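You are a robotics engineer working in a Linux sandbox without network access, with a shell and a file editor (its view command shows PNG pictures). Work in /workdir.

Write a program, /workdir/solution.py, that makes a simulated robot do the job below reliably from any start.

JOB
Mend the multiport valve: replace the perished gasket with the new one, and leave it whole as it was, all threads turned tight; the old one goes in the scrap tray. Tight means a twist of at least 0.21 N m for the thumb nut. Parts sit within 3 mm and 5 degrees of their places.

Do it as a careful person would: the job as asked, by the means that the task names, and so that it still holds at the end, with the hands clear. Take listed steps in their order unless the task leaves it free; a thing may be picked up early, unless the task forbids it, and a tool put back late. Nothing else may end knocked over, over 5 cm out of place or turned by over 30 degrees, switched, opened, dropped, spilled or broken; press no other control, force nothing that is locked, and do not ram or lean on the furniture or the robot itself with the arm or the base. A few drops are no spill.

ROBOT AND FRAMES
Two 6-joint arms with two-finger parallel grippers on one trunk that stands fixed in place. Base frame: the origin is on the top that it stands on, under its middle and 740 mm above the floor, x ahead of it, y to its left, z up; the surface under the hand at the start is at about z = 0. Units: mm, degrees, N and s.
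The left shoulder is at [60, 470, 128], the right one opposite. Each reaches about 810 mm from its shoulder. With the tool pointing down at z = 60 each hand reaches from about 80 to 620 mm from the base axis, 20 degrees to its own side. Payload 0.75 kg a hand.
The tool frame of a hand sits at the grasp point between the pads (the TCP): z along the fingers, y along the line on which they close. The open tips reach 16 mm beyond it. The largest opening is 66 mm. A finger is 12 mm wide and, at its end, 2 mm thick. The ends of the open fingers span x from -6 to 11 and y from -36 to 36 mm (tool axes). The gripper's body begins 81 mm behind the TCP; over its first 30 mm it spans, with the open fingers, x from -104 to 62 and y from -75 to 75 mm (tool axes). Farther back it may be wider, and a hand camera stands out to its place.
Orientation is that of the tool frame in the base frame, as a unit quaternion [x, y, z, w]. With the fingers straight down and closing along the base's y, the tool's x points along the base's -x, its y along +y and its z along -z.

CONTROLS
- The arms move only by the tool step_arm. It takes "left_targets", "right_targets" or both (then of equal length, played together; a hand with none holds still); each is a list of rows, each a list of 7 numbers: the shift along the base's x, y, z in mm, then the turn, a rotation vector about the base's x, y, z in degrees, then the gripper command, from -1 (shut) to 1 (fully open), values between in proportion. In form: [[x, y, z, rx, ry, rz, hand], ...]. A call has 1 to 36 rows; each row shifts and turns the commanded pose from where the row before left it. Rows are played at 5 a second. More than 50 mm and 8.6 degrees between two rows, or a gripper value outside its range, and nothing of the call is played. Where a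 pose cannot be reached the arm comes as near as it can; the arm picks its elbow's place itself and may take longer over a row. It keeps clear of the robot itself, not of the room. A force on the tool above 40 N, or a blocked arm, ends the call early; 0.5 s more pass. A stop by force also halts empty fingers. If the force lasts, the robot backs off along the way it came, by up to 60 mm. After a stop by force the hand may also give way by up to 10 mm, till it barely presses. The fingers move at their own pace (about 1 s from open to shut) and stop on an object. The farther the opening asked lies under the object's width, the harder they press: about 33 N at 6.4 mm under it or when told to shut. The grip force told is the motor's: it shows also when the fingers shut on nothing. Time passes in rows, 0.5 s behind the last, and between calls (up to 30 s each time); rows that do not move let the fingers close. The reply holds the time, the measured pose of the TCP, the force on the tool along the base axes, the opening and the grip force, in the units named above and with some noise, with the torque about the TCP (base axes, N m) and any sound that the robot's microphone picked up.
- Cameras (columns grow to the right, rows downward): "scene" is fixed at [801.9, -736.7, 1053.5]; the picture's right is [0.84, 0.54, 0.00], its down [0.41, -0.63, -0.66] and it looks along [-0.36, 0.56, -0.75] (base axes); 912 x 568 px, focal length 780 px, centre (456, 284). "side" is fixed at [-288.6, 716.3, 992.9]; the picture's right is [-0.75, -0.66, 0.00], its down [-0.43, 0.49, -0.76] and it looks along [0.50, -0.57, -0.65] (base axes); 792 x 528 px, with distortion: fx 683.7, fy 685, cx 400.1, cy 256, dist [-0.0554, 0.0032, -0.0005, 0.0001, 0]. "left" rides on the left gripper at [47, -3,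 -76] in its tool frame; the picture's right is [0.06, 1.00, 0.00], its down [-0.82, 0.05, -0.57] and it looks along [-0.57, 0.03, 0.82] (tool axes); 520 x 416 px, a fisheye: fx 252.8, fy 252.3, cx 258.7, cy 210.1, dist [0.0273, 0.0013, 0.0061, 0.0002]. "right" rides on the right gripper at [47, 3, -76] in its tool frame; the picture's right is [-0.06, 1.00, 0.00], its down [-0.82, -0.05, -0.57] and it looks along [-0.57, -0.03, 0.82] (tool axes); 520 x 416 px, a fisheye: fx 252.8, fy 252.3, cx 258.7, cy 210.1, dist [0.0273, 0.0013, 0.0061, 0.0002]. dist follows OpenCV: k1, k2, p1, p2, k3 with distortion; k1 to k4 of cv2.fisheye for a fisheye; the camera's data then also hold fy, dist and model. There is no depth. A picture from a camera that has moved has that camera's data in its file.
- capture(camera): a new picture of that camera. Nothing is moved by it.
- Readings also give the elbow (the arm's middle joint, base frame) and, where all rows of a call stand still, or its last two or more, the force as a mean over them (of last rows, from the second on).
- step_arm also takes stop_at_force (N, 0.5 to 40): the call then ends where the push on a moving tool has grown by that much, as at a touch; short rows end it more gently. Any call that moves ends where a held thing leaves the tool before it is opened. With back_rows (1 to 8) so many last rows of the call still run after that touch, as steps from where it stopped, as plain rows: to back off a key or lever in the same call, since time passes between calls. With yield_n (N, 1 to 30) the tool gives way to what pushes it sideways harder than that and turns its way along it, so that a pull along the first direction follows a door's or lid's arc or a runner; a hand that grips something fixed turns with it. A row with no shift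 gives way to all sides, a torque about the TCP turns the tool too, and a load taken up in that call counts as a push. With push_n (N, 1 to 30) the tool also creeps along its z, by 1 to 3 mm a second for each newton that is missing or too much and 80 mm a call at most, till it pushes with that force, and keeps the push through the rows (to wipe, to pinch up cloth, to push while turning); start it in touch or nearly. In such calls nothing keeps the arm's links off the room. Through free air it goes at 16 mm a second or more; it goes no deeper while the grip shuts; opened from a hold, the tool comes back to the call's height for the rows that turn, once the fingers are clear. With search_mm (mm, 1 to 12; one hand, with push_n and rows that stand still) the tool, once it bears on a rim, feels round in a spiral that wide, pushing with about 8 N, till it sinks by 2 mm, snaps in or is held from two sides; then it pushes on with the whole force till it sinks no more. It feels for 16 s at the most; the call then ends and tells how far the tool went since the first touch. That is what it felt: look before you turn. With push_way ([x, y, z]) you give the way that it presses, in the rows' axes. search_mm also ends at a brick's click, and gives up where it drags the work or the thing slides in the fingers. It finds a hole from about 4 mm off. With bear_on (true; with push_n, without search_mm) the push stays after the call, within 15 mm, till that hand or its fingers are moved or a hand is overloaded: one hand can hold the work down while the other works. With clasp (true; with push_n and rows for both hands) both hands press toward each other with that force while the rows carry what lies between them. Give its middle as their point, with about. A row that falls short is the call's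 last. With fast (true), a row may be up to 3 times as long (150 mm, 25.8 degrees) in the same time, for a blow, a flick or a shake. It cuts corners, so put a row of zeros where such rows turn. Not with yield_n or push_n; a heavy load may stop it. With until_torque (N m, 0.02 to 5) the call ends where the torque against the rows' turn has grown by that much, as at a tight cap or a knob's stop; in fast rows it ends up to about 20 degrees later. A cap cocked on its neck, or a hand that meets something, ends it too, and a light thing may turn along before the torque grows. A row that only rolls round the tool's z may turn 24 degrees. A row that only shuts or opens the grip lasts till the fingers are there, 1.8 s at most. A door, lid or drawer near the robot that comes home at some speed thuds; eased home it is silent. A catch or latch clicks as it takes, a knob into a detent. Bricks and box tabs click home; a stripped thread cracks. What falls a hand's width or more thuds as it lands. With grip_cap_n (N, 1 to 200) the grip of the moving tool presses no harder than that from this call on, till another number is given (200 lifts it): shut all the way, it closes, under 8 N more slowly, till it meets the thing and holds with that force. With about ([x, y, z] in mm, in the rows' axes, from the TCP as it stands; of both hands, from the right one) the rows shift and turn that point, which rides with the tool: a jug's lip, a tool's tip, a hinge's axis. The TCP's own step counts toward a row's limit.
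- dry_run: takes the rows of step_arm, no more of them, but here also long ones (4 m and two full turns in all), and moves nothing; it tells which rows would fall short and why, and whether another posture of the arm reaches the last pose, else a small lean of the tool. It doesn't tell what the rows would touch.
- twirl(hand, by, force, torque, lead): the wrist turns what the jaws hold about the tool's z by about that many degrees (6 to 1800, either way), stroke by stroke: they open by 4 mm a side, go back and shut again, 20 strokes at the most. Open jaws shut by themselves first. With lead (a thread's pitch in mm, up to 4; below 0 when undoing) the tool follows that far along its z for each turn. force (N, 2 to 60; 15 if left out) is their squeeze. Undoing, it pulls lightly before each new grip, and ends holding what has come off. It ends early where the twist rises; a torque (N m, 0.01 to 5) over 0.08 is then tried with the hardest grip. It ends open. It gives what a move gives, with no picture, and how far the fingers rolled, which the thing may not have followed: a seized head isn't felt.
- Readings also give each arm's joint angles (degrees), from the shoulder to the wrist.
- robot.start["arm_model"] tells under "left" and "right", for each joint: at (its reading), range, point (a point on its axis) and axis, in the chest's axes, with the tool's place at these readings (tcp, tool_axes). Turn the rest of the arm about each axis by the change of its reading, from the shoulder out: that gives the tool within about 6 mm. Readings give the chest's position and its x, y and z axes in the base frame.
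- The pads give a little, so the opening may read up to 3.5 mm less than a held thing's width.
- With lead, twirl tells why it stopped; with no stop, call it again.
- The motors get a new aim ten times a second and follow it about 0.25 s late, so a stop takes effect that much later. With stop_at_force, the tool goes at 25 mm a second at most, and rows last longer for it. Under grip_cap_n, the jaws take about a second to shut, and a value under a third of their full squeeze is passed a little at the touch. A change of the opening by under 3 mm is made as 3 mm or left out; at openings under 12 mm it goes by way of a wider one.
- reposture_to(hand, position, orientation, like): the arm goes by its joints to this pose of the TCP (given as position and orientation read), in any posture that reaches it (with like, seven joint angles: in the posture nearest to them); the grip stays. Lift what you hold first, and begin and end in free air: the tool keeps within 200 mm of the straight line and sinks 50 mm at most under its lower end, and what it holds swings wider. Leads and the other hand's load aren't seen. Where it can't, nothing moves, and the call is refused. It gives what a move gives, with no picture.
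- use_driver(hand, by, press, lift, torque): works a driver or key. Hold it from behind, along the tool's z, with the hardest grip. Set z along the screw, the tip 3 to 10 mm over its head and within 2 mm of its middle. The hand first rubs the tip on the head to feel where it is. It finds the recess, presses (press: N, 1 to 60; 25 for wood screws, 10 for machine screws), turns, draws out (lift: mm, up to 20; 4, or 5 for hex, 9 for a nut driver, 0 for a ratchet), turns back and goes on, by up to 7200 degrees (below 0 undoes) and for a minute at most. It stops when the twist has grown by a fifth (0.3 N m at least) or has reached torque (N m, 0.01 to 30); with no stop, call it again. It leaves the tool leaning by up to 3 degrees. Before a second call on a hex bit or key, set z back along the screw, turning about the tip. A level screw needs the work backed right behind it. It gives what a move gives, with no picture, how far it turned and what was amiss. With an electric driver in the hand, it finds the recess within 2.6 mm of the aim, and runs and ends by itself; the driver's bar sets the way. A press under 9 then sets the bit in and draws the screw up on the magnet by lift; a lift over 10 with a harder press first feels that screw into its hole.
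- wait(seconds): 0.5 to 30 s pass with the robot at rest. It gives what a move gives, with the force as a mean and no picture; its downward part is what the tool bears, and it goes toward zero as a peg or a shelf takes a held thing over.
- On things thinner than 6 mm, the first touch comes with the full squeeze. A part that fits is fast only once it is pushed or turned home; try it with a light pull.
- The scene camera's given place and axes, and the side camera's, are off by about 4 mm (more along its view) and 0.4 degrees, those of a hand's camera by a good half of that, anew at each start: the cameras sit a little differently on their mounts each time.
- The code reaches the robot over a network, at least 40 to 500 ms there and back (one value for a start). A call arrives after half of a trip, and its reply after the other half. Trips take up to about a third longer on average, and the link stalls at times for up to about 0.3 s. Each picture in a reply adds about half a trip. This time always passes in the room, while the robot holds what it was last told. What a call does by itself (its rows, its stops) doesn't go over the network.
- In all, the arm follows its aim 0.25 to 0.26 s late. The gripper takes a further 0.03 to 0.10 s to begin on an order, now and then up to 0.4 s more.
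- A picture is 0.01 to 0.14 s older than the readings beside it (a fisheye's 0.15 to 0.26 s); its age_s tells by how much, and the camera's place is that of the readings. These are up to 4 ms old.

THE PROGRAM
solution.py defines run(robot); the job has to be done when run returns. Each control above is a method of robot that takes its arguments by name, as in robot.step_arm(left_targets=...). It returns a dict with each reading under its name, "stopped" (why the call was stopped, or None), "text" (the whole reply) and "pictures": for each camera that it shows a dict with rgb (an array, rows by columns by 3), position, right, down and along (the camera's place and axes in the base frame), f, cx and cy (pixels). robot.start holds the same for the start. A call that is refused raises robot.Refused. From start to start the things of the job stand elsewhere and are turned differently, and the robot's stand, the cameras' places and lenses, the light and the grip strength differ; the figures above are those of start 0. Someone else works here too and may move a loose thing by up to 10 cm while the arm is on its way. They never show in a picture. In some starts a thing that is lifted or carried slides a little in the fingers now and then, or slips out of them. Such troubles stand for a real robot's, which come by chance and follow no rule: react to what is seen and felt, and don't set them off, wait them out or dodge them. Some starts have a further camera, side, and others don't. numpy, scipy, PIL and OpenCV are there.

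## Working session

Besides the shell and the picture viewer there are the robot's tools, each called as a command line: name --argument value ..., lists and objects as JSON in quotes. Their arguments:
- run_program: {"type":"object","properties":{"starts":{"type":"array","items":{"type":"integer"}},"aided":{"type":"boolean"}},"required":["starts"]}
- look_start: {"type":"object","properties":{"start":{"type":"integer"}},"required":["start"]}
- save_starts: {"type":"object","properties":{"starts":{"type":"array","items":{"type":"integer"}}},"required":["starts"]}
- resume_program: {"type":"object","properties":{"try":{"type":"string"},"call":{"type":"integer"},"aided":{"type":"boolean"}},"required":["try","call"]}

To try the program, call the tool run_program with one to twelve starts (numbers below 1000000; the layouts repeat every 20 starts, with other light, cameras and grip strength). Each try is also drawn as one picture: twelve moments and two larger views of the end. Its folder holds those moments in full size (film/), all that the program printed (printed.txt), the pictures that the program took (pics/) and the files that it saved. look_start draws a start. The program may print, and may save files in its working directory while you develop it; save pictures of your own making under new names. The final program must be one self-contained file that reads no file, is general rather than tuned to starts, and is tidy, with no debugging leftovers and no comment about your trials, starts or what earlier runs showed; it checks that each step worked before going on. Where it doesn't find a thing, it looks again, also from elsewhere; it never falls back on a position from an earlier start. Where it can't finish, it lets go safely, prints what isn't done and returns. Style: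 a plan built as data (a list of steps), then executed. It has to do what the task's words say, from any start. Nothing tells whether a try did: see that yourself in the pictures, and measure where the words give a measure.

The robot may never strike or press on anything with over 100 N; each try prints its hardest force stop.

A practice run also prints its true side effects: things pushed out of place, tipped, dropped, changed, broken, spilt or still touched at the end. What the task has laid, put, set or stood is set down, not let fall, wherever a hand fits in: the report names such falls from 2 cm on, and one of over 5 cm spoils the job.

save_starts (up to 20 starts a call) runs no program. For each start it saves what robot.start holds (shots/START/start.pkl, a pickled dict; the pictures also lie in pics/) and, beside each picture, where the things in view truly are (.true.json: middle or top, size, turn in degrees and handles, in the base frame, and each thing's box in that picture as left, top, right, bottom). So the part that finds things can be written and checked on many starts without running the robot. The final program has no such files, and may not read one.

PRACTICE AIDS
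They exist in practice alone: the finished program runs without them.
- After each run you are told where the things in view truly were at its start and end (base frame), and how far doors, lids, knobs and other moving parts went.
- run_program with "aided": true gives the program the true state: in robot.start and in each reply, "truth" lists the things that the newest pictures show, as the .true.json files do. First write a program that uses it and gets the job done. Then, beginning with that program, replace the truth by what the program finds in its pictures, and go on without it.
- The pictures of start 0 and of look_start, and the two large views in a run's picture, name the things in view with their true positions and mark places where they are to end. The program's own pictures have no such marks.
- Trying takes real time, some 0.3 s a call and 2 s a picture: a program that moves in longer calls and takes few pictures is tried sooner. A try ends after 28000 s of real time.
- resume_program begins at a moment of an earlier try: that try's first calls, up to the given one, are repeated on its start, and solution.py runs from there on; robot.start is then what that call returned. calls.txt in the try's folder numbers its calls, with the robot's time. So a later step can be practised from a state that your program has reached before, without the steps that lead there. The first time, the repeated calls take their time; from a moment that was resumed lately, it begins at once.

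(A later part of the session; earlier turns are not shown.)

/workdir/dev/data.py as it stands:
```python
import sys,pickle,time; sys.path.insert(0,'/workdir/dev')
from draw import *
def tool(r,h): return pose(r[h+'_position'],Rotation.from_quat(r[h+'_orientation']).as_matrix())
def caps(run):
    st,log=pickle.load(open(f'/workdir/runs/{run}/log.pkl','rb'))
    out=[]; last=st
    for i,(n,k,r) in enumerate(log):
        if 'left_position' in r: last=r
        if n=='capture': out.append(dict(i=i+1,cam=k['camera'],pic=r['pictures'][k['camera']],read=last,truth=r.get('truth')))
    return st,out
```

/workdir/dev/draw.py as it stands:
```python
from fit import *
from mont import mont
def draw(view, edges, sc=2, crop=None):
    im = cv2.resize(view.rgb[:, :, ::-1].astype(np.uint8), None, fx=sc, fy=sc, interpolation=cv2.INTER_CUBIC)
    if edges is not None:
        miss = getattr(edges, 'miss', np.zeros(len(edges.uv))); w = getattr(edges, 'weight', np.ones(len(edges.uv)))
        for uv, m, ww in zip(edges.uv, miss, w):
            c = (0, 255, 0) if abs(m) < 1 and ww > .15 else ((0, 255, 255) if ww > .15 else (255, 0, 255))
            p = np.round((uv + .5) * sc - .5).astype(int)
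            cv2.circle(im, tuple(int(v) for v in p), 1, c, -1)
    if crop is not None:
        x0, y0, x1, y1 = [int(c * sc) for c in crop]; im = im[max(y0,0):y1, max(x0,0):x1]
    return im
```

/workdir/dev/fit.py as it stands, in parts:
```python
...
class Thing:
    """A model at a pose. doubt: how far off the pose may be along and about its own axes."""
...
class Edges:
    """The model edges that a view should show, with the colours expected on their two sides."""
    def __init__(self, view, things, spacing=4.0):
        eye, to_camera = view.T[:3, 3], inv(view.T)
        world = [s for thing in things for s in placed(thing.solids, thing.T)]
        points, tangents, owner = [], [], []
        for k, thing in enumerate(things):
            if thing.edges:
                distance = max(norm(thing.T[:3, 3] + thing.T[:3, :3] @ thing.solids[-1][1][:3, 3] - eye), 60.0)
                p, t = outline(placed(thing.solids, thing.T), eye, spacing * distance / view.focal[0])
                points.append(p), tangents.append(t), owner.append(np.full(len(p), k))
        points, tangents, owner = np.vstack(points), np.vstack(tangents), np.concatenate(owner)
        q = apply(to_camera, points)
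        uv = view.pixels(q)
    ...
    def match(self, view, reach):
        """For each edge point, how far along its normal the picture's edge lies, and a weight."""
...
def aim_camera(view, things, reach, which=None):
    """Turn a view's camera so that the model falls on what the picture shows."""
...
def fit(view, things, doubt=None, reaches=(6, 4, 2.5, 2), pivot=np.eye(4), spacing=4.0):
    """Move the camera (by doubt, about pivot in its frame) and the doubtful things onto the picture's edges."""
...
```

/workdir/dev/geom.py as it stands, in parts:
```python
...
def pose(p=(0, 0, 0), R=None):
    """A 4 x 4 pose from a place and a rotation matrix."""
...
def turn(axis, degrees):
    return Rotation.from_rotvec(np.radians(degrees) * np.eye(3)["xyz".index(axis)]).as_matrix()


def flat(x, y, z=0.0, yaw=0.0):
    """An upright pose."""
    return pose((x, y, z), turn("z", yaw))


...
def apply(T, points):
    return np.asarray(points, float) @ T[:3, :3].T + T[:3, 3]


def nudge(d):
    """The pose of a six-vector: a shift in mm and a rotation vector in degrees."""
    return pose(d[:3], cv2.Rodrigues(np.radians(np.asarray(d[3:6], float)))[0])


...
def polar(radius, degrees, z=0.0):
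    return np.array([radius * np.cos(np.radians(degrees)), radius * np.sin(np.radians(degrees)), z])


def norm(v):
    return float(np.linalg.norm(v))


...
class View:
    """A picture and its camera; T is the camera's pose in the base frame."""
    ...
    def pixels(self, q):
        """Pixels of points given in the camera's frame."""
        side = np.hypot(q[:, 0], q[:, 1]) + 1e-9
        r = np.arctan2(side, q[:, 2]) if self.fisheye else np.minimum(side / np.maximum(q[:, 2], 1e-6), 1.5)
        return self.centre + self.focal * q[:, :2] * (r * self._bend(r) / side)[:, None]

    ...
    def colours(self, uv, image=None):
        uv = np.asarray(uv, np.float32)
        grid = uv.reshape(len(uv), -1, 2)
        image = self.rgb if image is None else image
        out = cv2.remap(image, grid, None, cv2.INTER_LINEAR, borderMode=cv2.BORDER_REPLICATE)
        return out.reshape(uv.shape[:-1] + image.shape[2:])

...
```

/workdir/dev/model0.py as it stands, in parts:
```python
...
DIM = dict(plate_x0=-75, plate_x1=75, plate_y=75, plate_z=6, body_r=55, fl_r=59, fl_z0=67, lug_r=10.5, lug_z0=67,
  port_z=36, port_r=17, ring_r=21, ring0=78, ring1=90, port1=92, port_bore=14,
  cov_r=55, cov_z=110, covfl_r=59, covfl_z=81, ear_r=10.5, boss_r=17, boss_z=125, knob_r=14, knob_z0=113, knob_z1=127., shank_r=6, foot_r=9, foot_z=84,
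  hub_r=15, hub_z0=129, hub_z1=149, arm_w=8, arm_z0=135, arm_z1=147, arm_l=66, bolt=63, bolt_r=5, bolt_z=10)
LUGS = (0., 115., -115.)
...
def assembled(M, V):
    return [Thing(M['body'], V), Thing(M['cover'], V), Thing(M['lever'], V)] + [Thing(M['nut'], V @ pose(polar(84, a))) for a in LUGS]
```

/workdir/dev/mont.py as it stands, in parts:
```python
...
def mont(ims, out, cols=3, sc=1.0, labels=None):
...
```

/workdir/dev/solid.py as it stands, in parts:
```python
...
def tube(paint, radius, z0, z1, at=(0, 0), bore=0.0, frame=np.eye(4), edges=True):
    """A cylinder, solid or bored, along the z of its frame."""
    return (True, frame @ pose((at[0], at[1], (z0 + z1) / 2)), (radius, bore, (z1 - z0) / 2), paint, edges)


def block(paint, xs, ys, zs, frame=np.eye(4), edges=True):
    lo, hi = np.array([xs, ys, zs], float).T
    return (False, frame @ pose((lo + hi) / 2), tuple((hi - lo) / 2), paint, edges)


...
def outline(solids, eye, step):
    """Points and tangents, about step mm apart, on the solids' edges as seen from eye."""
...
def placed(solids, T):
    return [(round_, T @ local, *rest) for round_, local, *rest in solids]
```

View /workdir/pics/v.png

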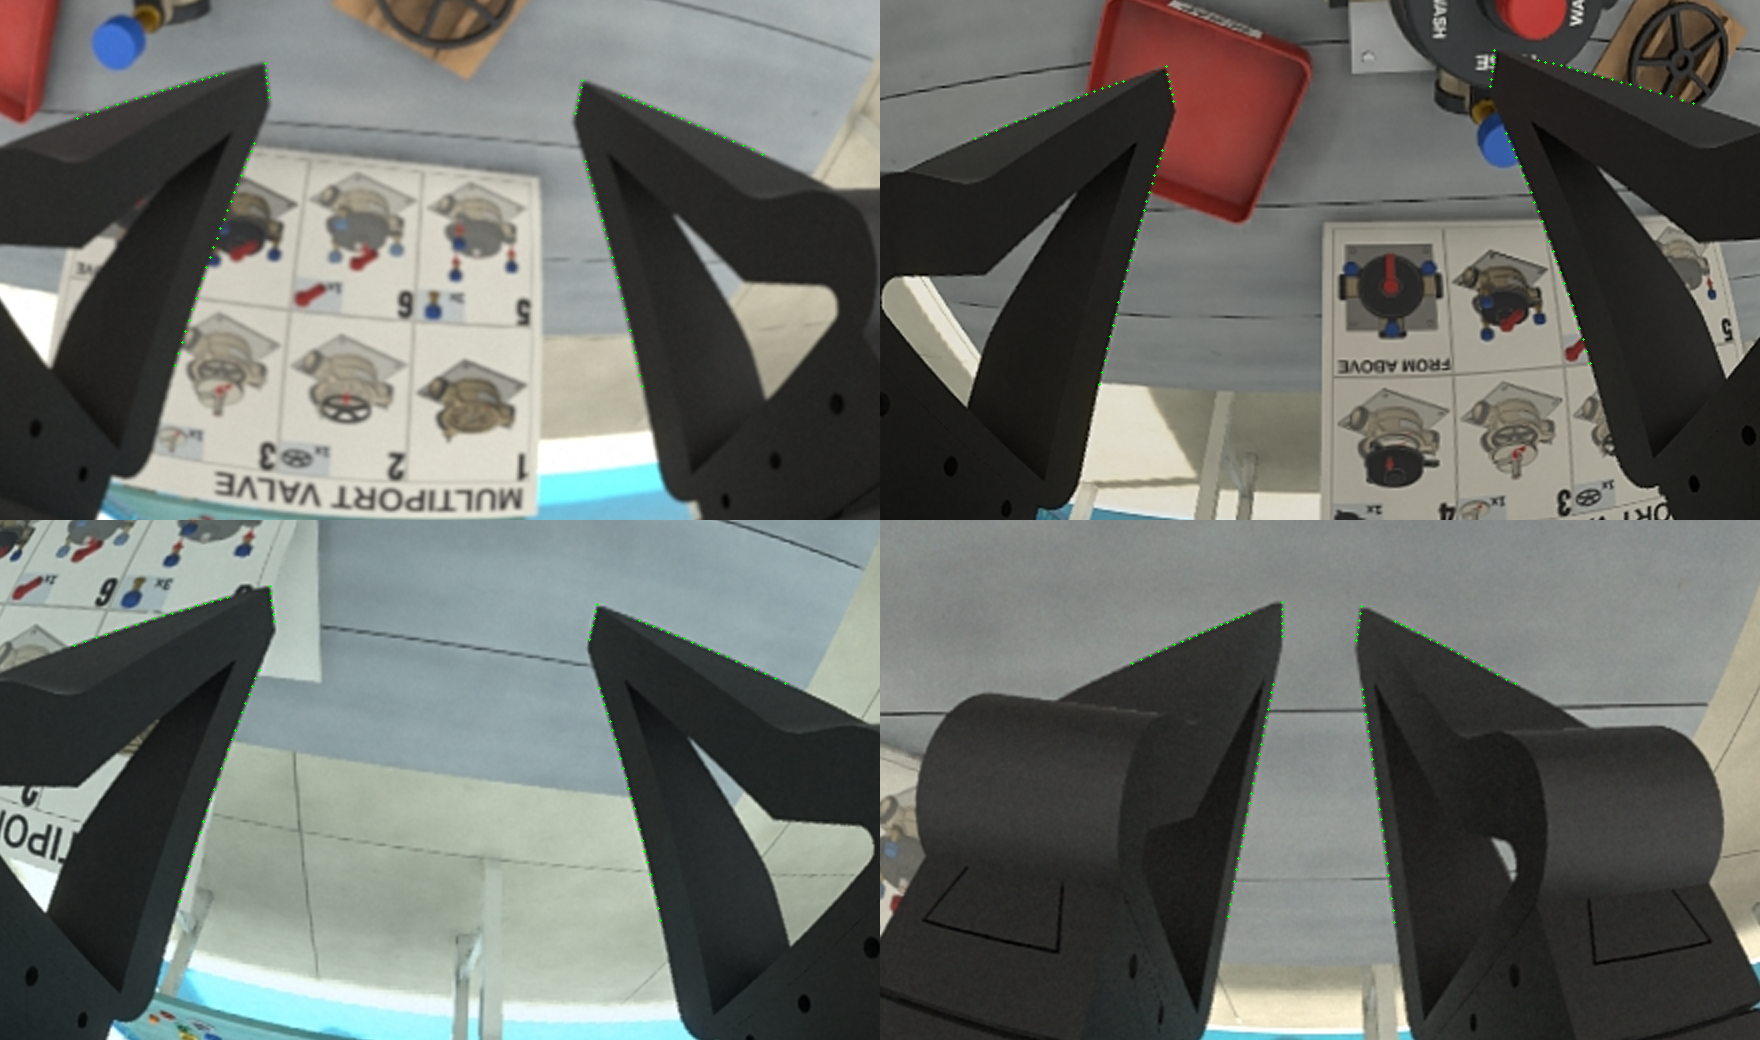

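```bash
cd /workdir; cat > dev/hand.py <<'EOF'
from fit import *


# ---------------------------------------------------------------- the hand in its own camera

FINGER_EDGES = np.array([[[9.8, -0.18, 16.45], [0.12, 0.08, 15.79]],
                         [[-2.74, -0.42, 11.48], [-22.38, -5.89, -42.95]],
                         [[9.54, -4.4, 11.18], [17.03, -20.26, -25.8]]])
FINGER_SHAPE = np.array([[18.6, -23.6, -33.0], [9.2, -2.4, 16.6], [10.2, 0.1, 16.6], [-1.0, 0.2, 16.0],
                         [-26.0, -6.7, -53.0], [-22.0, -6.0, -80.0]])


def mount_of(side):
    """The hand camera's nominal pose in the tool frame."""
    s = 1 if side == "right" else -1
    axes = np.array([[-0.0602 * s, -0.8168, -0.5738], [0.9982, -0.0493 * s, -0.0346 * s], [0.0, -0.5748, 0.8183]])
    return pose((47.0, 2.85 * s, -75.6), Rotation.from_matrix(axes).as_matrix())


def hide_fingers(view, mount, gap):
    """Mark the fingers, the hand and the dark rim of the lens as hiding the picture."""
    view.clear[:] = 0
    cv2.circle(view.clear, tuple(int(c) for c in view.centre), int(1.1 * view.focal[0]), 1, -1)
    view.clear[385:] = 0
    t = np.linspace(0, 1, 8)[:, None, None]
    shape = (FINGER_SHAPE[:-1] * (1 - t) + FINGER_SHAPE[1:] * t).transpose(1, 0, 2).reshape(-1, 3)
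    for side, rim in ((1, -50), (-1, view.width + 50)):
        uv = view.pixels(apply(inv(mount), (shape - [0, gap / 2, 0]) * [1, side, 1]))
        corners = [[uv[-1, 0], 500], [rim, 500], [rim, uv[0, 1] - 6]]
        polygon = np.round(np.vstack([uv, corners])).astype(np.int32)
        cv2.fillPoly(view.clear, [polygon], 0)
        cv2.polylines(view.clear, [polygon], True, 0, 3)


def fit_mount(shots, mount):
    """The hand camera's true pose in the tool frame, from the fingers' edges in (view, gap) pairs."""
    t = np.linspace(0.1, 0.9, 16)[:, None, None]
    line = (FINGER_EDGES[:, 0] * (1 - t) + FINGER_EDGES[:, 1] * t).reshape(-1, 3)
    way = np.tile(FINGER_EDGES[:, 1] - FINGER_EDGES[:, 0], (16, 1))
    outward = np.tile([1, 1, -1], 16)
    doubt, x = np.array([2.5, 2.5, 2.5, 0.1, 0.1, 0.15]), np.zeros(6)
    for reach in (20, 14, 8, 4, 2):
        rows = []
        for view, gap in shots:
            for side in (1, -1):
                points = (line - [0, gap / 2, 0]) * [1, side, 1]
                uv = view.pixels(apply(inv(mount @ nudge(x)), points))
                normal = (view.pixels(apply(inv(mount @ nudge(x)), points + 0.002 * way * [1, side, 1])) - uv)
                normal = normal[:, ::-1] * [1, -1] * (side * outward / np.linalg.norm(normal, axis=1))[:, None]
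                offsets = np.arange(-reach - 3, reach + 3.01, 0.5)
                grey = view.colours(uv[:, None] + offsets[None, :, None] * normal[:, None]).mean(2)
                slope, inner, outer = grey[:, 2:] - grey[:, :-2], grey[:, :-12], grey[:, 12:]
                k, best = np.arange(len(uv)), (slope[:, 5:-5] / (inner + 15) ** 1.5).argmax(1)
                lo, mid, hi = (slope[k, best + j] for j in (4, 5, 6))
                miss = -offsets[6:-6][best] - np.clip(0.25 * (hi - lo) / np.maximum(2 * mid - lo - hi, 1e-6), -0.5, 0.5)
                J = [((view.pixels(apply(inv(mount @ nudge(x + 0.01 * e)), points)) - uv) * normal).sum(1) / 0.01
                     for e in np.eye(6)]
                rows.append(np.c_[np.array(J).T, miss][(outer[k, best] > 1.6 * inner[k, best]) & (mid > 4)])
        rows, dx = np.vstack(rows), np.zeros(6)
        J, miss = rows[:, :6], rows[:, 6]
        for scale in np.geomspace(reach, max(0.15 * reach, 0.4), 8):
            w = 1 / (1 + ((miss + J @ dx) / scale) ** 2) ** 2 / max(scale, 0.7) ** 2
            dx = -np.linalg.solve(J.T @ (J * w[:, None]) + np.diag(doubt ** -2), J.T @ (w * miss) + x / doubt ** 2)
        x = x + dx
    return mount @ nudge(x), float((np.abs(miss + J @ dx) < 0.7).sum() / (96 * len(shots)))
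EOF
cat > dev/t6.py <<'EOF'
from data import *
from hand import *
np.set_printoptions(suppress=True,precision=2,linewidth=150)
L,MM=pickle.load(open('dev/fingerfit.pkl','rb'))
out=[]
for s in range(20):
    d=pickle.load(open(f'shots/{s}/start.pkl','rb'))
    for h in ('left','right'):
        v=View(d['pictures'][h]); M,q=fit_mount([(v,d[h+'_finger_gap'])],mount_of(h)); out.append(np.r_[M[:3,3]-MM[s,h][:3,3],q])
out=np.array(out); print(np.abs(out).max(0),out.std(0),out[:,3].min())
st,C=caps('003_start4'); ims=[]
for c in C[:5:2]:
    v=View(c['pic']); hide_fingers(v,MM[4,'right'],c['read']['right_finger_gap']); v.rgb[...,0]+=60*(v.clear==0); v.rgb=v.rgb.clip(0,255); ims.append(draw(v,None,1))
mont(ims,'pics/v.png',3)
EOF
python3 dev/t6.py
sed -i 's/^        points, tangents, owner = \[\], \[\], \[\]$/        points, tangents, owner = [], [], []; self.steps = []  # DEV/; s/^\(                \)p, t = outline(placed(thing.solids, thing.T), eye, spacing \* distance \/ view.focal\[0\])/&\n\1self.steps.append(spacing * distance \/ view.focal[0])  # DEV/' dev/fit.py
cat > dev/calib.py <<'EOF'
from data import *
from hand import *
np.set_printoptions(suppress=True,precision=2,linewidth=150)
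def calibrate(items, D, free, build, reaches=(8,5,3,2), sig=3.0):
    """items: dict(view, make(M)->things, doubt, poses) ; returns D"""
    D=dict(D); D0=dict(D)
    for reach in reaches:
        M=build(D); Ms=[build({**D,k:D[k]+0.003}) for k in free]
        H=np.zeros((len(free),)*2); g=np.zeros(len(free)); allr=[]
        for it in items:
            v=it['view']; th=it['make'](M)
            if 'poses' in it:
                for t,T in zip(th,it['poses']): t.T=T.copy()
            if fit(v,th,it['doubt'],(max(reach,3),max(reach*.6,2))) is None: continue
            it['poses']=[t.T for t in th]; it['things']=th
            e=Edges(v,th,4.0); off,w=e.match(v,reach); r=-off; eye=v.T[:3,3]
            f=lambda T,P:((v.pixels(apply(inv(T),P))-e.uv)*e.normal).sum(1)
            J=[f(v.T@nudge(.01*x),e.points)/.01 for x in np.eye(6)]; pri=list(np.array(it['doubt'],float)**-2)
            for k,t in enumerate(th):
                if t.doubt is not None:
                    for x,dd in zip(np.eye(6),t.doubt):
                        P=e.points.copy(); m=e.owner==k; P[m]=apply(t.T@nudge(.01*x)@inv(t.T),P[m]); J.append(f(v.T,P)/.01); pri.append(max(dd,1e-4)**-2)
            n0=len(J); base=[outline(placed(t.solids,t.T),eye,s)[0] for t,s in zip([t for t in th if t.edges],e.steps)]
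            for M2 in Ms:
                th2=it['make'](M2); Ps=[]
                for t,t2,s,b in zip([t for t in th if t.edges],[t for t in th2 if t.edges],e.steps,base):
                    same=all(np.array_equal(a[1],c[1]) and a[2]==c[2] for a,c in zip(t.solids,t2.solids))
                    p=b if same else outline(placed(t2.solids,t.T),eye,s)[0]; Ps.append(p if len(p)==len(b) else b)
                J.append(f(v.T,np.vstack(Ps)[e.source])/.003)
            J=np.array(J).T; s=max(reach*.5,.6); w=w/(1+(r/s)**2)**2
            A=J.T@(J*w[:,None]); b=J.T@(w*r); A[:n0,:n0]+=np.diag(pri); K=A[n0:,:n0]@np.linalg.inv(A[:n0,:n0])
            H+=A[n0:,n0:]-K@A[:n0,n0:]; g+=b[n0:]-K@b[:n0]; allr.append(r[w>.05])
        H+=np.eye(len(free))/sig**2*5; d=-np.linalg.solve(H,g)
        for k,x in zip(free,d): D[k]+=float(np.clip(x,-3,3))
        allr=np.concatenate(allr); print(reach,'median',np.median(np.abs(allr)).round(3),'n',len(allr),flush=True)
    sd=np.sqrt(np.diag(np.linalg.inv(H)))
    print(', '.join(f'{k}={D[k]:.2f}'+(f'(+-{s:.1f})' if s>.15 else '') for k,s in zip(free,sd)))
    return D
EOF
cat > dev/t7.py <<'EOF'
from calib import *
import json, model0
from model0 import DIM,LUGS
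D=dict(DIM); D.update(plate_x0=-85,plate_x1=85,plate_y=85,plate_z=4,ring0=84,ring1=96,port1=98,cov_r=56,cov_z=103,cov_c=2,hub_r=14.5,arm_w=7.5,port_z=36,boss_r=18,hub_c=1,knob_c=.4,lugw=10.5,bolt=73,bolt_r=5,bolt_z=8,cap_r=15,cap_z=144)
def build(D):
    d = type('D', (), D)
    body = [block('plate', (d.plate_x0, d.plate_x1), (-d.plate_y, d.plate_y), (0, d.plate_z)), tube('beige', d.body_r, d.plate_z, d.fl_z0)]
    for a in (0, 90, -90):
        f = flat(0, 0, d.port_z, a) @ pose(R=turn('y', 90))
        body += [tube('beige', d.port_r, 45, d.port1, bore=d.port_bore, frame=f), tube('black', d.ring_r, d.ring0, d.ring1, bore=d.port_r - 0.5, frame=f)]
    cover = []
    for a in LUGS:
        f = flat(0, 0, 0, a)
        body += [tube('beige', d.lug_r, d.lug_z0, 75, (84, 0), frame=f), block('beige', (50, 84), (-d.lug_r, d.lug_r), (d.lug_z0, 75), f)]
        cover += [tube('black', d.ear_r, 75, d.covfl_z, (84, 0), frame=f), block('black', (50, 84), (-d.lugw, d.lugw), (75, d.covfl_z), f)]
    body += [tube('beige', d.fl_r, d.fl_z0, 75)]
    cover += [tube('black', d.covfl_r, 75, d.covfl_z), tube('black', d.cov_r, d.covfl_z, d.cov_z), tube('black', d.boss_r, d.cov_z, d.boss_z)]
    nut = [tube('brass', d.foot_r, 81, d.foot_z), tube('brass', d.shank_r, d.foot_z, d.knob_z0), tube('blue', d.knob_r, d.knob_z0, d.knob_z1)]
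    lever = [block('red', (-d.arm_l, 0), (-d.arm_w, d.arm_w), (d.arm_z0, d.arm_z1)), tube('red', d.hub_r, d.hub_z0, d.hub_z1)]
    return dict(body=body, cover=cover, nut=nut, lever=lever)
L,MM=pickle.load(open('dev/fingerfit.pkl','rb'))
items=[]
def add(v,V,doubt,reach):
    mk=lambda M,V=V: model0.assembled(M,V)
    th=mk(build(D)); aim_camera(v,th,reach)
    if fit(v,th,doubt,(8,5,3)) is not None and sum(t.seen for t in th)>150: items.append(dict(view=v,make=mk,doubt=doubt))
for run,s,V in (('002_start0',0,flat(290,0)),('003_start4',4,flat(190,0)),('003_start12',12,flat(190,0))):
    st,C=caps(run)
    for c in C[::1 if s==0 else 3]:
        if c['cam']=='scene': continue
        v=View(c['pic']); hide_fingers(v,MM[s,c['cam']],c['read'][c['cam']+'_finger_gap']); add(v,V,[10,10,10,4,4,4],36)
for s in range(20):
    d=pickle.load(open(f'shots/{s}/start.pkl','rb')); c=[t for t in json.load(open(f'shots/{s}/pics/000_scene.true.json'))['things'] if t['name']=='valve cover'][0]['centre']
    for cam in ('scene','side'): add(View(d['pictures'][cam]),flat(c[0]-18,c[1]),[4,4,6,.4,.4,.4],10)
print(len(items))
free='plate_x0 plate_x1 plate_y plate_z body_r fl_r fl_z0 lug_r lug_z0 port_z port_r ring_r ring0 ring1 port1 port_bore cov_r cov_z covfl_r covfl_z ear_r lugw boss_r boss_z knob_r knob_z0 shank_r foot_r foot_z hub_r hub_z0 hub_z1 arm_w arm_z0 arm_z1 arm_l'.split()
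D=calibrate(items,D,free,build,(8,6,4,3,2,2))
pickle.dump(D,open('dev/D1.pkl','wb'))
ims=[]
for k in (5,12,20):
    it=items[k]; ims.append(draw(it['view'],fit(it['view'],it['things'],it['doubt'],(2,)),2,(0,0,520,300)))
it=[i for i in items if not i['view'].fisheye and abs(i['view'].T[0,3]+224)<9][0]
ims.append(draw(it['view'],fit(it['view'],it['things'],it['doubt'],(2,),spacing=2),3,(220,280,560,480)))
mont(ims,'pics/v.png',2)
EOF
time python3 dev/t7.py
```

```text
[0.29 0.3  1.18 0.98] [0.06 0.15 0.21 0.1 ] 0.4895833333333333
77
8 median 0.894 n 35376
6 median 0.381 n 35498
4 median 0.188 n 34724
3 median 0.178 n 34399
2 median 0.164 n 34783
2 median 0.16 n 34581
plate_x0=-84.73, plate_x1=84.76, plate_y=84.74, plate_z=4.20, body_r=52.99(+-0.2), fl_r=62.81, fl_z0=75.06, lug_r=8.92, lug_z0=62.63(+-0.3), port_z=34.12, port_r=21.54, ring_r=25.15, ring0=85.61, ring1=97.71, port1=98.74, port_bore=21.67(+-0.3), cov_r=57.20, cov_z=107.63, covfl_r=62.87, covfl_z=80.21, ear_r=10.71, lugw=8.99, boss_r=19.23, boss_z=123.68, knob_r=14.33, knob_z0=112.28, shank_r=5.87, foot_r=9.04, foot_z=84.31(+-0.2), hub_r=14.95, hub_z0=129.77, hub_z1=147.66, arm_w=7.67, arm_z0=135.98, arm_z1=146.54, arm_l=65.12
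real	2m10.602s
user	2m54.168s
sys	0m1.311s
```

View /workdir/pics/v.png

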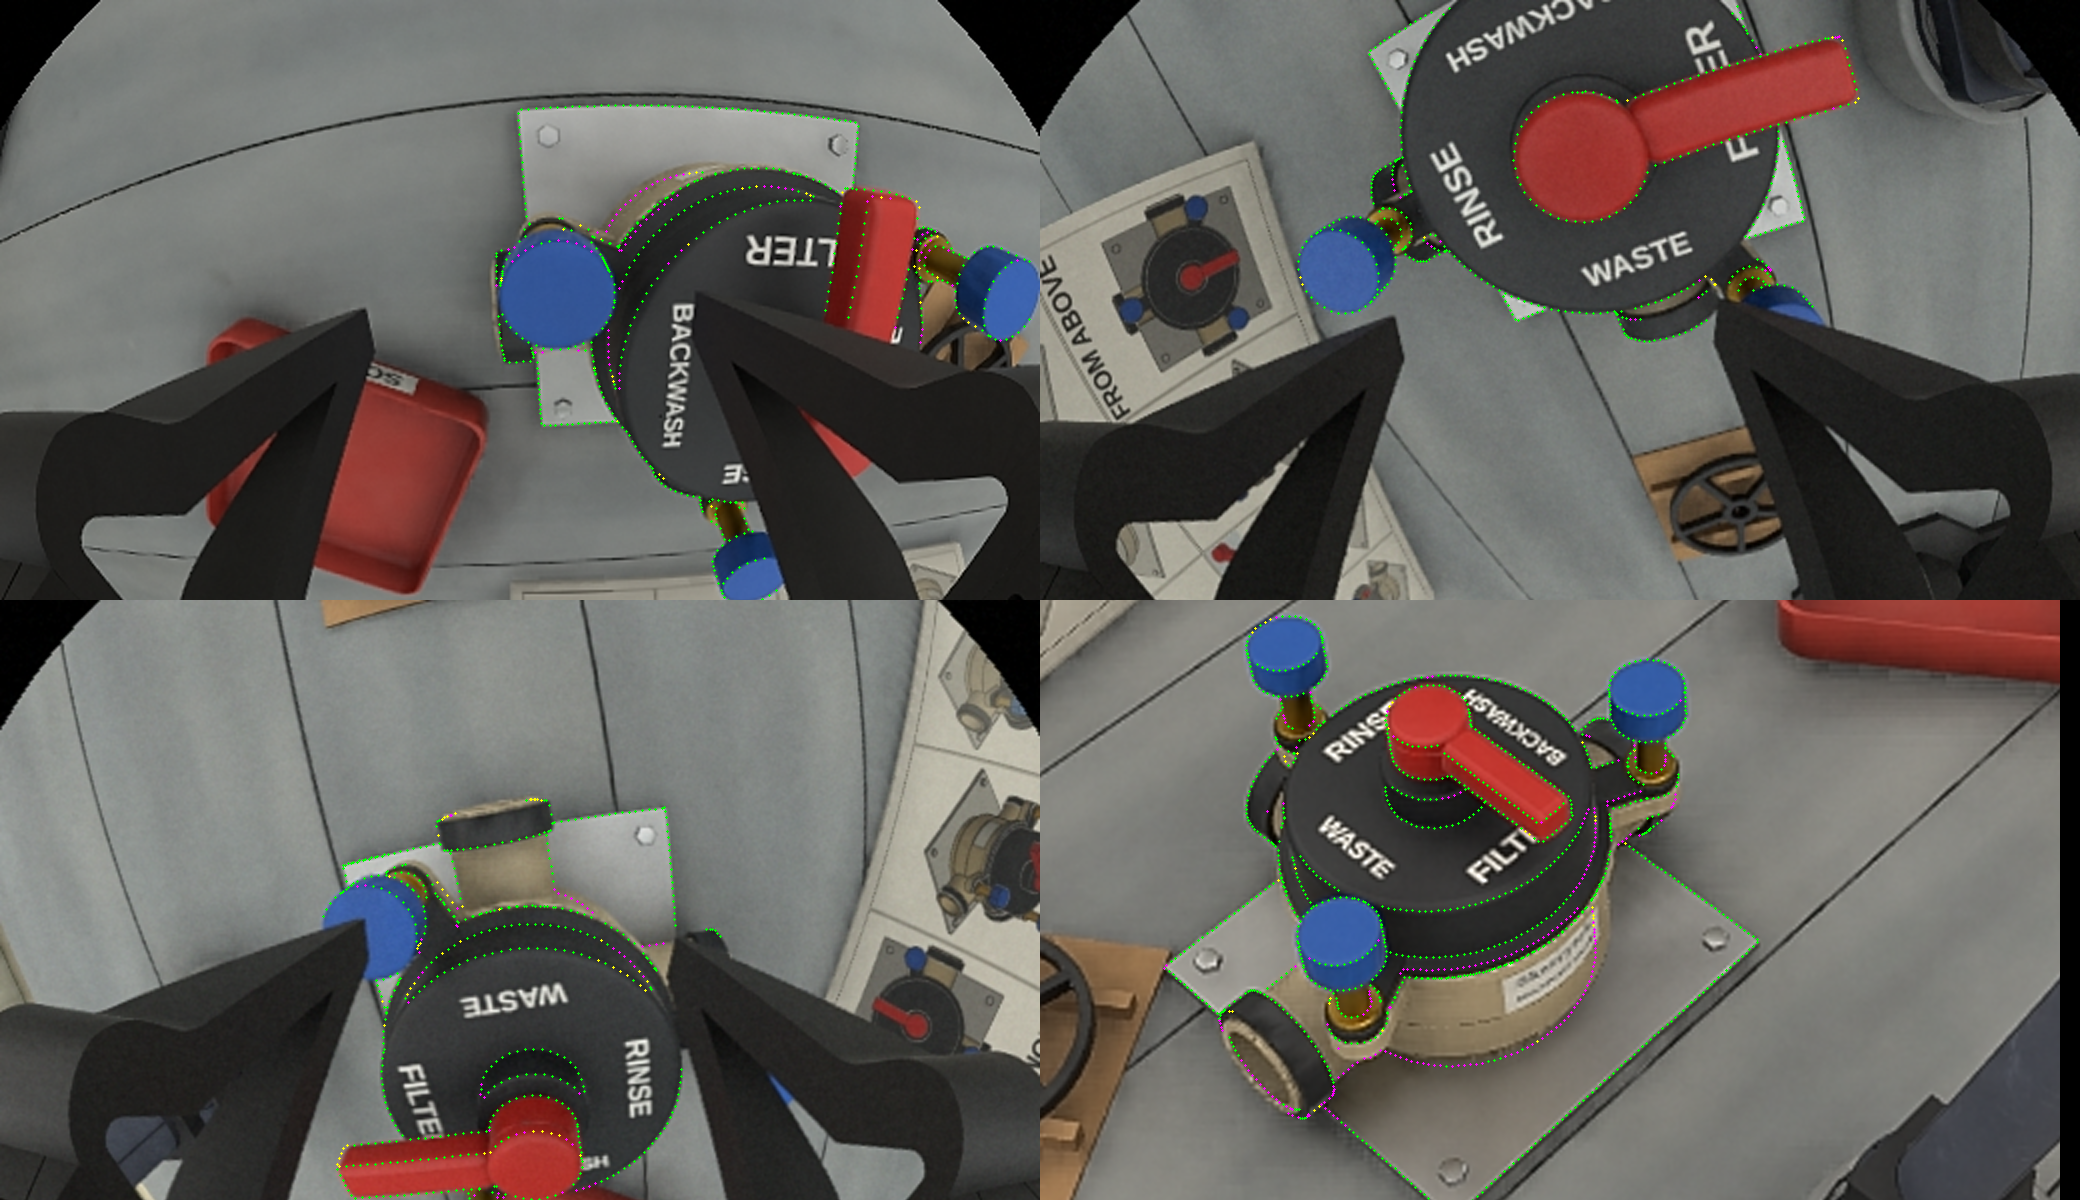

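```bash
cd /workdir; cat > dev/model1.py <<'EOF'
from fit import *
DIM=dict(plate=84.75, plate_z=4.2, body_r=59, fl_r=62.8, fl_z0=67, lug_r=10.7, lug_z0=65, port_z=34.1, port_r=21.5, ring_r=25.15, ring0=85.6, ring1=97.7, port1=98.7, port_bore=17, cov_r=57.2, cov_z=107.6, covfl_r=62.9, covfl_z=80.6, ear_r=10.7, lugw=9.0, boss_r=19.2, boss_z=123.7, knob_r=14.33, knob_z0=112.3, knob_z1=127., shank_r=5.9, foot_r=9.0, foot_z=84.3, hub_r=14.95, hub_z0=129.8, hub_z1=147.7, arm_w=7.67, arm_z0=136, arm_z1=146.5, arm_l=65.1)
LUGS=(0.,115.,-115.)
def build(D):
    d = type('D', (), D)
    body = [block('plate', (-d.plate, d.plate), (-d.plate, d.plate), (0, d.plate_z)), tube('beige', d.body_r, d.plate_z, d.fl_z0)]
    for a in (0, 90, -90):
        f = flat(0, 0, d.port_z, a) @ pose(R=turn('y', 90))
        body += [tube('beige', d.port_r, 45, d.port1, bore=d.port_bore, frame=f), tube('black', d.ring_r, d.ring0, d.ring1, bore=d.port_r - 0.5, frame=f)]
    cover = []
    for a in LUGS:
        f = flat(0, 0, 0, a)
        body += [tube('beige', d.lug_r, d.lug_z0, 75, (84, 0), frame=f), block('beige', (50, 84), (-d.lugw, d.lugw), (d.lug_z0, 75), f)]
        cover += [tube('black', d.ear_r, 75, d.covfl_z, (84, 0), frame=f), block('black', (50, 84), (-d.lugw, d.lugw), (75, d.covfl_z), f)]
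    body += [tube('beige', d.fl_r, d.fl_z0, 75)]
    cover += [tube('black', d.covfl_r, 75, d.covfl_z), tube('black', d.cov_r, d.covfl_z, d.cov_z), tube('black', d.boss_r, d.cov_z, d.boss_z)]
    nut = [tube('brass', d.foot_r, 81, d.foot_z), tube('brass', d.shank_r, d.foot_z, d.knob_z0), tube('blue', d.knob_r, d.knob_z0, d.knob_z1)]
    lever = [block('red', (-d.arm_l, 0), (-d.arm_w, d.arm_w), (d.arm_z0, d.arm_z1)), tube('red', d.hub_r, d.hub_z0, d.hub_z1)]
    return dict(body=body, cover=cover, nut=nut, lever=lever)
def assembled(M, V):
    return [Thing(M['body'], V), Thing(M['cover'], V), Thing(M['lever'], V)] + [Thing(M['nut'], V @ pose(polar(84, a))) for a in LUGS]
EOF
cat > dev/t8.py <<'EOF'
from data import *
from hand import *
from model1 import *
np.set_printoptions(suppress=True,precision=1,linewidth=170)
L,MM=pickle.load(open('dev/fingerfit.pkl','rb')); M=build(DIM)
res={}
for run,s,V in (('003_start4',4,flat(190,0)),('003_start12',12,flat(190,0))):
    st,C=caps(run)
    for c in C:
        h=c['cam']; v=View(c['pic']); T0=v.T.copy(); hide_fingers(v,MM[s,h],c['read'][h+'_finger_gap'])
        if abs(T0[1,3])>250: continue
        th=assembled(M,V); aim_camera(v,th,36); e=fit(v,th,[10,10,10,4,4,4],(12,8,5,3,2,2))
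        if e is None: continue
        Tt=v.T@inv(MM[s,h]); Tr=T0@inv(mount_of(h)); Tq=tool(c['read'],h)
        res.setdefault((s,h),[]).append(dict(true=Tt,read=Tr,rep=Tq,q=np.array(c['read'][h+'_joint angles']),F=c['read'][h+'_force'],tau=c['read'][h+'_torque'],n=sum(t.seen for t in th),sup=sum(t.seen for t in th)/len(e.uv),spread=v.spread,arm=st['arm_model'][h],chest=(st['chest position'],st['chest axes'])))
pickle.dump(res,open('dev/kin.pkl','wb'))
for key in [(4,'right'),(4,'left')]:
  print(key)
  for r in res[key][(0 if key[1]=='right' else 14):]:
    print(r['read'][:3,3],'d',r['true'][:3,3]-r['read'][:3,3],Rotation.from_matrix(r['true'][:3,:3]@r['read'][:3,:3].T).as_rotvec(degrees=True),'rep',r['rep'][:3,3]-r['read'][:3,3],r['q'][[0,1,3,4,5,6]],r['F'],round(r['sup'],2))
EOF
time python3 dev/t8.py
```

```text
(4, 'right')
[232.    8.6 187.5] d [-1.5  4.5 -3.8] [-1.  -3.3 -2.8] rep [-0.3 -0.   0. ] [ 68.8  51.8  15.4   4.5 124.5 -38.2] [-1.5, -7.5, -0.3] 0.89
[229.5 -50.6 204.3] d [ 2.2  4.  -2.9] [-1.1 -3.2 -1.5] rep [ 0.1  0.3 -0.1] [ 63.9  16.8  72.5   9.3  88.4 112.6] [6.0, 11.9, 3.1] 0.92
[243.4   7.9 220.7] d [-0.2  5.5 -3. ] [-0.8 -3.2 -3.2] rep [ 0.1  0.1 -0. ] [ 65.2  46.5  18.9  11.2 120.1  58.6] [-4.4, -9.7, -3.6] 0.93
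[192.3  -8.6 176.9] d [ 1.7  5.8 -2.2] [-0.6 -3.6 -1.7] rep [ 0.1  0.2 -0. ] [ 73.2  33.5  51.1   2.1 105.1   7.1] [5.5, 16.1, 3.2] 0.84
[228.   -2.9 233.9] d [ 1.6  5.4 -2.1] [-0.8 -2.8 -2.1] rep [0.1 0.2 0.1] [67.5 23.6 56.4  6.8 92.5  0.8] [6.9, 14.2, 5.9] 0.88
[235.7  -5.9 204.2] d [ 2.1  5.1 -0.8] [-0.4 -3.2 -1.8] rep [0.2 0.1 0.2] [69.1 25.4 58.8  0.3 91.3 63.1] [-2.3, -6.2, -1.2] 0.9
[211.3 -70.7 224.3] d [ 2.9  4.7 -1.1] [-0.6 -3.5 -1.7] rep [ 0.2 -0.   0.2] [69.1 16.3 69.   0.4 98.5 60.8] [4.2, 10.7, 3.1] 0.91
[227.6  -6.2 208.2] d [ 1.7  6.  -0.3] [-0.3 -3.  -1.6] rep [-0.1  0.3  0.2] [70.7 21.4 64.6 -1.4 85.6  9.3] [-3.3, -10.5, -3.7] 0.87
[169.  -58.2 220.3] d [ 2.9  4.9 -2.1] [-0.6 -3.6 -1.8] rep [0.3 0.2 0.1] [ 73.3  20.1  64.6   4.2 104.4 113.1] [3.6, 11.6, 2.4] 0.91
[196.1  21.5 211.3] d [ 1.9  5.4 -0. ] [ 0.2 -3.1 -1.9] rep [0.3 0.1 0. ] [ 75.9  26.5  55.9  -3.6  90.2 116.8] [-3.3, -11.4, -4.5] 0.88
[203.8  23.6 188.9] d [ 1.7  6.  -0.6] [-0.1 -3.2 -1.9] rep [0.3 0.3 0.3] [74.5 33.4 48.2 -2.1 97.6  3.6] [-2.6, -7.7, -2.0] 0.92
[183.1 -79.1 194.7] d [ 2.7  5.5 -1.1] [-0.8 -3.6 -1.3] rep [ 0.1  0.1 -0. ] [ 72.1  16.3  75.1   0.9  97.6 -44.6] [2.7, 12.0, 3.5] 0.83
[209.  -83.2 213.1] d [ 2.6  4.9 -0.9] [-0.9 -3.3 -1.5] rep [-0.2  0.2  0.2] [ 68.1  12.6  76.5   1.7  93.5 -61. ] [3.9, 11.2, 3.5] 0.78
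[261.3 -18.4 226.9] d [ 1.1  5.3 -1. ] [-0.7 -3.2 -2.2] rep [0.  0.2 0.3] [ 66.   30.1  46.6   0.  103.1 -25.9] [-6.4, -12.8, -6.2] 0.79
[205.5 -49.8 216.9] d [2.6 6.4 0.6] [-0.2 -3.  -1.3] rep [0.2 0.3 0.2] [73.1 10.3 79.6 -5.1 80.8 -7.2] [2.5, 10.3, 2.7] 0.84
[261.1 -88.9 190.8] d [ 1.7  3.5 -3. ] [-1.8 -2.8 -1.3] rep [-0.1  0.5  0.3] [ 56.1  13.1  81.   13.3  84.9 -67.1] [-6.1, -7.0, -3.5] 0.79
[211.2   2.1 184.4] d [ 2.   5.3 -0.7] [-0.2 -3.4 -1.7] rep [0.2 0.  0.3] [72.4 29.7 55.4 -0.4 95.8 72.5] [4.9, 14.8, 3.9] 0.85
[211.3   2.  183.8] d [ 2.3  5.3 -1.2] [-0.3 -3.4 -1.7] rep [0.5 0.1 0.2] [72.3 29.7 55.7 -0.1 95.6 72.2] [4.7, 14.8, 3.4] 0.87
[207.7   0.3 185.9] d [ 2.2  5.4 -1.1] [-0.3 -3.4 -1.7] rep [0.1 0.2 0.1] [72.6 28.8 56.7 -0.1 95.2 72.6] [-2.1, -4.4, -5.4] 0.87
[208.3   2.  184.1] d [ 2.1  5.3 -1.1] [-0.2 -3.4 -1.7] rep [ 0.1  0.1 -0. ] [72.6 29.5 56.  -0.1 95.6 72.5] [4.0, 15.8, 2.3] 0.84
[210.3  -0.4 194.4] d [ 2.2  5.1 -0.9] [-0.2 -3.3 -1.7] rep [0.2 0.  0.2] [72.3 28.1 56.2 -0.1 95.5 72.2] [-3.0, -12.8, -4.7] 0.88
[210.4   0.6 195. ] d [ 2.3  5.2 -1.1] [-0.2 -3.4 -1.8] rep [0.5 0.1 0.1] [72.3 28.5 55.4 -0.1 95.9 72.2] [2.1, 7.5, 3.4] 0.89
[210.7  -0.2 191.4] d [ 1.8  5.4 -1.1] [-0.3 -3.4 -1.8] rep [-0.2  0.3 -0.1] [72.3 28.5 56.1 -0.1 95.5 72.2] [-3.1, -8.3, -4.7] 0.88
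[211.   -0.5 195.2] d [ 2.1  4.9 -0.6] [-0.2 -3.4 -1.8] rep [0.2 0.2 0.4] [ 72.4  28.6  55.2  -0.7  96.4 112.3] [-4.0, -9.8, -4.6] 0.84
[209.5   1.3 190.7] d [ 1.8  5.3 -1. ] [-0.2 -3.3 -1.7] rep [-0.2  0.4  0.3] [72.4 28.6 56.1  0.  95.3 72.7] [2.8, 10.3, 3.9] 0.86
[208.5   0.  194.9] d [ 2.2  5.8 -1.2] [-0.4 -3.3 -1.8] rep [0.1 0.3 0.1] [72.2 28.6 55.3  0.7 96.4 32.4] [-3.3, -11.7, -5.3] 0.87
[207.9   0.6 195.8] d [ 1.4  5.7 -1.3] [-0.5 -3.3 -1.8] rep [-0.2 -0.   0.3] [72.  28.9 54.6  1.3 97.1 -7.9] [1.4, 2.8, 3.3] 0.85
(4, 'left')
[255.2 -14.2 199.1] d [-5.1 -4.1 -2.5] [-1.7 -0.5 -4.3] rep [ 0.3  0.8 -0.8] [ 67.5  50.   16.1   1.4 119.9  87.7] [0.4, -1.2, 2.5] 0.91
[205.2  75.4 206.9] d [-5.6 -5.9 -0.6] [-1.  -0.4 -4.5] rep [-0.1  1.1 -0.9] [72.5 12.5 78.2 -5.7 90.5 28.1] [3.6, -10.1, 2.6] 0.88
[208.6  -1.9 196.2] d [-5.3 -5.  -1.5] [-1.5 -0.7 -4.3] rep [ 0.   0.9 -1. ] [72.4 28.3 55.7  0.1 95.8 72.3] [-3.4, 11.2, -4.4] 0.9
[210.3  -2.7 193.1] d [-5.3 -5.1 -1.3] [-1.6 -0.6 -4.3] rep [ 0.3  0.9 -0.6] [72.3 29.  55.1  0.1 96.1 72. ] [2.9, -6.7, 3.2] 0.89
[208.8  -3.  191.3] d [-5.2 -5.  -1.5] [-1.6 -0.6 -4.3] rep [ 0.3  1.1 -1. ] [72.4 29.  55.5  0.1 95.8 72.4] [-2.5, 7.4, -4.1] 0.9
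[210.5  -1.2 195.2] d [-5.4 -5.1 -1.4] [-1.5 -0.7 -4.3] rep [-0.1  0.9 -0.9] [72.2 28.3 56.   0.1 95.6 72.1] [-3.4, 10.8, -3.9] 0.9
[210.6  -4.6 184.4] d [-5.5 -4.8 -1.4] [-1.6 -0.6 -4.4] rep [-0.1  1.  -0.7] [72.3 30.1 55.   0.1 96.1 72.2] [4.5, -15.5, 4.5] 0.88
[210.3  -4.6 186.3] d [-5.  -4.9 -1.6] [-1.6 -0.6 -4.3] rep [ 0.5  1.  -1. ] [72.3 30.1 54.7  0.1 96.3 72.2] [4.9, -14.0, 2.9] 0.88
[210.1  -3.7 184.5] d [-5.2 -5.  -1.8] [-1.6 -0.6 -4.3] rep [ 0.3  1.2 -1.1] [72.3 29.8 55.4  0.1 95.8 72.2] [-0.7, 0.7, -2.8] 0.89
[211.1  -3.6 188.2] d [-5.3 -4.6 -1.6] [-1.5 -0.7 -4.3] rep [ 0.3  1.3 -1. ] [ 72.4  29.8  54.8  -0.5  96.3 112.1] [2.8, -8.8, 2.3] 0.85
[209.8  -4.7 187.1] d [-5.2 -5.  -1.9] [-1.6 -0.6 -4.4] rep [ 0.3  1.1 -1.1] [72.4 29.8 55.1  0.  95.8 72.7] [2.9, -13.5, 3.1] 0.89
[209.4  -2.9 188.3] d [-5.4 -5.4 -1.7] [-1.5 -0.5 -4.3] rep [ 0.2  1.  -0.9] [72.1 29.7 54.9  0.7 96.6 32.5] [-1.3, 4.8, -4.8] 0.84
[208.5  -2.9 191.3] d [-5.6 -5.4 -1.6] [-1.5 -0.4 -4.3] rep [ 0.2  1.  -0.8] [72.1 29.7 54.3  1.1 97.2 -7.6] [-2.2, 5.8, -3.1] 0.86
real	0m34.580s
user	0m33.446s
sys	0m1.892s
```

```bash
cd /workdir; cat > dev/t9.py <<'EOF'
from data import *
np.set_printoptions(suppress=True,precision=2,linewidth=170)
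res=pickle.load(open('dev/kin.pkl','rb'))
J6=[0,1,3,4,5,6]
def chain(arm,q):
    T=pose((0,0,128)); ax=[];pt=[]
    for j in J6:
        a=np.array(arm['axis'][j]);a/=norm(a); p=np.array(arm['point'][j]); ax.append(T[:3,:3]@a); pt.append(apply(T,p))
        R=Rotation.from_rotvec(a*np.radians(q[j]-arm['at'][j])).as_matrix(); T=T@pose(p-R@p,R)
    return np.array(ax),np.array(pt),T@pose(arm['tcp'],np.array(arm['tool_axes']).T)
for key,rs in res.items():
    rs=[r for r in rs if r['sup']>.7]
    for name in ('off','off+sag','off+sag+base','off+base'):
        A=[];b=[];fk=[]
        for r in rs:
            ax,pt,T=chain(r['arm'],r['q']); p=r['read'][:3,3]; fk.append(T[:3,3]-p)
            J=np.vstack([np.cross(ax,p-pt).T*np.pi/180,ax.T]); cols=[J]
            if 'sag' in name:
                ms=[(pt[2],.6,2),((pt[2]+pt[4])/2,.6,3),(pt[5],.9,6)]
                tau=np.array([sum(m*np.dot(ax[j],np.cross(c-pt[j],[0,0,-9.8e-3])) for c,m,upto in ms if j<upto) for j in range(6)])
                cols.append((J*tau)[:,1:3])
            if 'base' in name: cols.append(np.block([[np.eye(3),np.cross(np.eye(3),p-pt[0]).T*np.pi/180],[np.zeros((3,3)),np.eye(3)]]))
            A.append(np.hstack(cols)); b.append(np.r_[r['true'][:3,3]-p,Rotation.from_matrix(r['true'][:3,:3]@r['read'][:3,:3].T).as_rotvec(degrees=True)])
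        W=np.tile([3,3,3,8,8,8],len(A)); A=np.vstack(A);b=np.concatenate(b); n=A.shape[1]
        x=np.linalg.solve((A.T*W**2)@A+np.eye(n)/9,(A.T*W**2)@b); e=(A@x-b).reshape(-1,6)
        print(key,name,len(rs),'rms',e.std(0),'x',x)
    print('fk',np.mean(fk,0),np.std(fk,0))
EOF
python3 dev/t9.py
```

```text
(4, 'right') off 27 rms [0.71 0.35 0.36 0.12 0.09 0.07] x [ 1.33  0.73 -0.99 -3.28 -0.5   2.79]
(4, 'right') off+sag 27 rms [0.72 0.36 0.27 0.11 0.09 0.07] x [ 1.33  1.01 -1.23 -3.28 -0.48  2.79 -0.04  0.06]
(4, 'right') off+sag+base 27 rms [0.35 0.35 0.28 0.11 0.07 0.07] x [ 0.39 -0.63 -0.07 -3.33 -0.47  2.23 -0.01 -0.14 -4.28  2.62 -1.06 -0.98  0.38  0.39]
(4, 'right') off+base 27 rms [0.35 0.35 0.28 0.11 0.07 0.07] x [ 0.39 -0.71 -0.61 -3.36 -0.42  2.25 -4.31  2.67 -1.34 -0.96  0.41  0.39]
fk [0.14 0.25 0.24] [0.26 0.18 0.35]
(4, 'left') off 27 rms [0.5  1.27 0.71 0.1  0.16 0.05] x [ 0.83 -0.42  0.92 -0.11 -1.89 -3.53]
(4, 'left') off+sag 27 rms [0.47 1.29 0.43 0.15 0.16 0.06] x [ 0.83 -0.78  3.03 -0.11 -1.96 -3.53  0.04 -0.58]
(4, 'left') off+sag+base 27 rms [0.25 0.25 0.18 0.09 0.12 0.02] x [-0.04  0.28 -1.17  0.06 -1.29 -4.4  -0.    0.12 -7.59  1.93 -1.4   0.25 -0.15  0.04]
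(4, 'left') off+base 27 rms [0.25 0.25 0.19 0.09 0.12 0.02] x [-0.04  0.25 -0.71  0.08 -1.28 -4.4  -7.4   1.75 -1.59  0.23 -0.18  0.04]
fk [ 0.23  1.12 -0.88] [0.29 0.18 0.28]
(12, 'right') off 27 rms [0.32 0.44 0.43 0.08 0.07 0.05] x [-0.33  0.69 -0.85 -0.6   2.    0.77]
(12, 'right') off+sag 27 rms [0.31 0.46 0.37 0.08 0.06 0.05] x [-0.33  0.99 -0.98 -0.6   2.02  0.77 -0.04  0.03]
(12, 'right') off+sag+base 27 rms [0.29 0.36 0.36 0.06 0.06 0.05] x [-0.01  0.02 -0.37 -0.5   1.89  1.09 -0.03 -0.06  3.07 -0.99  0.23 -0.73  0.15 -0.01]
(12, 'right') off+base 27 rms [0.28 0.37 0.36 0.07 0.06 0.05] x [ 0.01 -0.25 -0.57 -0.52  2.03  1.13  3.42 -0.32 -0.95 -0.64  0.15  0.01]
fk [-0.26  0.02  0.25] [0.25 0.24 0.33]
(12, 'left') off 27 rms [0.57 0.8  0.92 0.08 0.04 0.12] x [-1.32 -1.38  1.15  4.23 -0.52  0.71]
(12, 'left') off+sag 27 rms [0.57 0.84 0.45 0.15 0.06 0.12] x [-1.31 -1.99  3.93  4.23 -0.61  0.71  0.07 -0.77]
(12, 'left') off+sag+base 27 rms [0.24 0.15 0.16 0.07 0.04 0.06] x [-0.56 -0.91 -0.61  3.53  0.12  0.83  0.01  0.03 -3.55  3.27 -1.46  0.04  0.79  0.56]
(12, 'left') off+base 27 rms [0.25 0.15 0.16 0.06 0.04 0.05] x [-0.56 -0.81 -0.52  3.52  0.06  0.84 -3.65  3.58 -0.97  0.08  0.8   0.56]
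fk [-1.45 -0.28 -1.22] [0.37 0.19 0.23]
```

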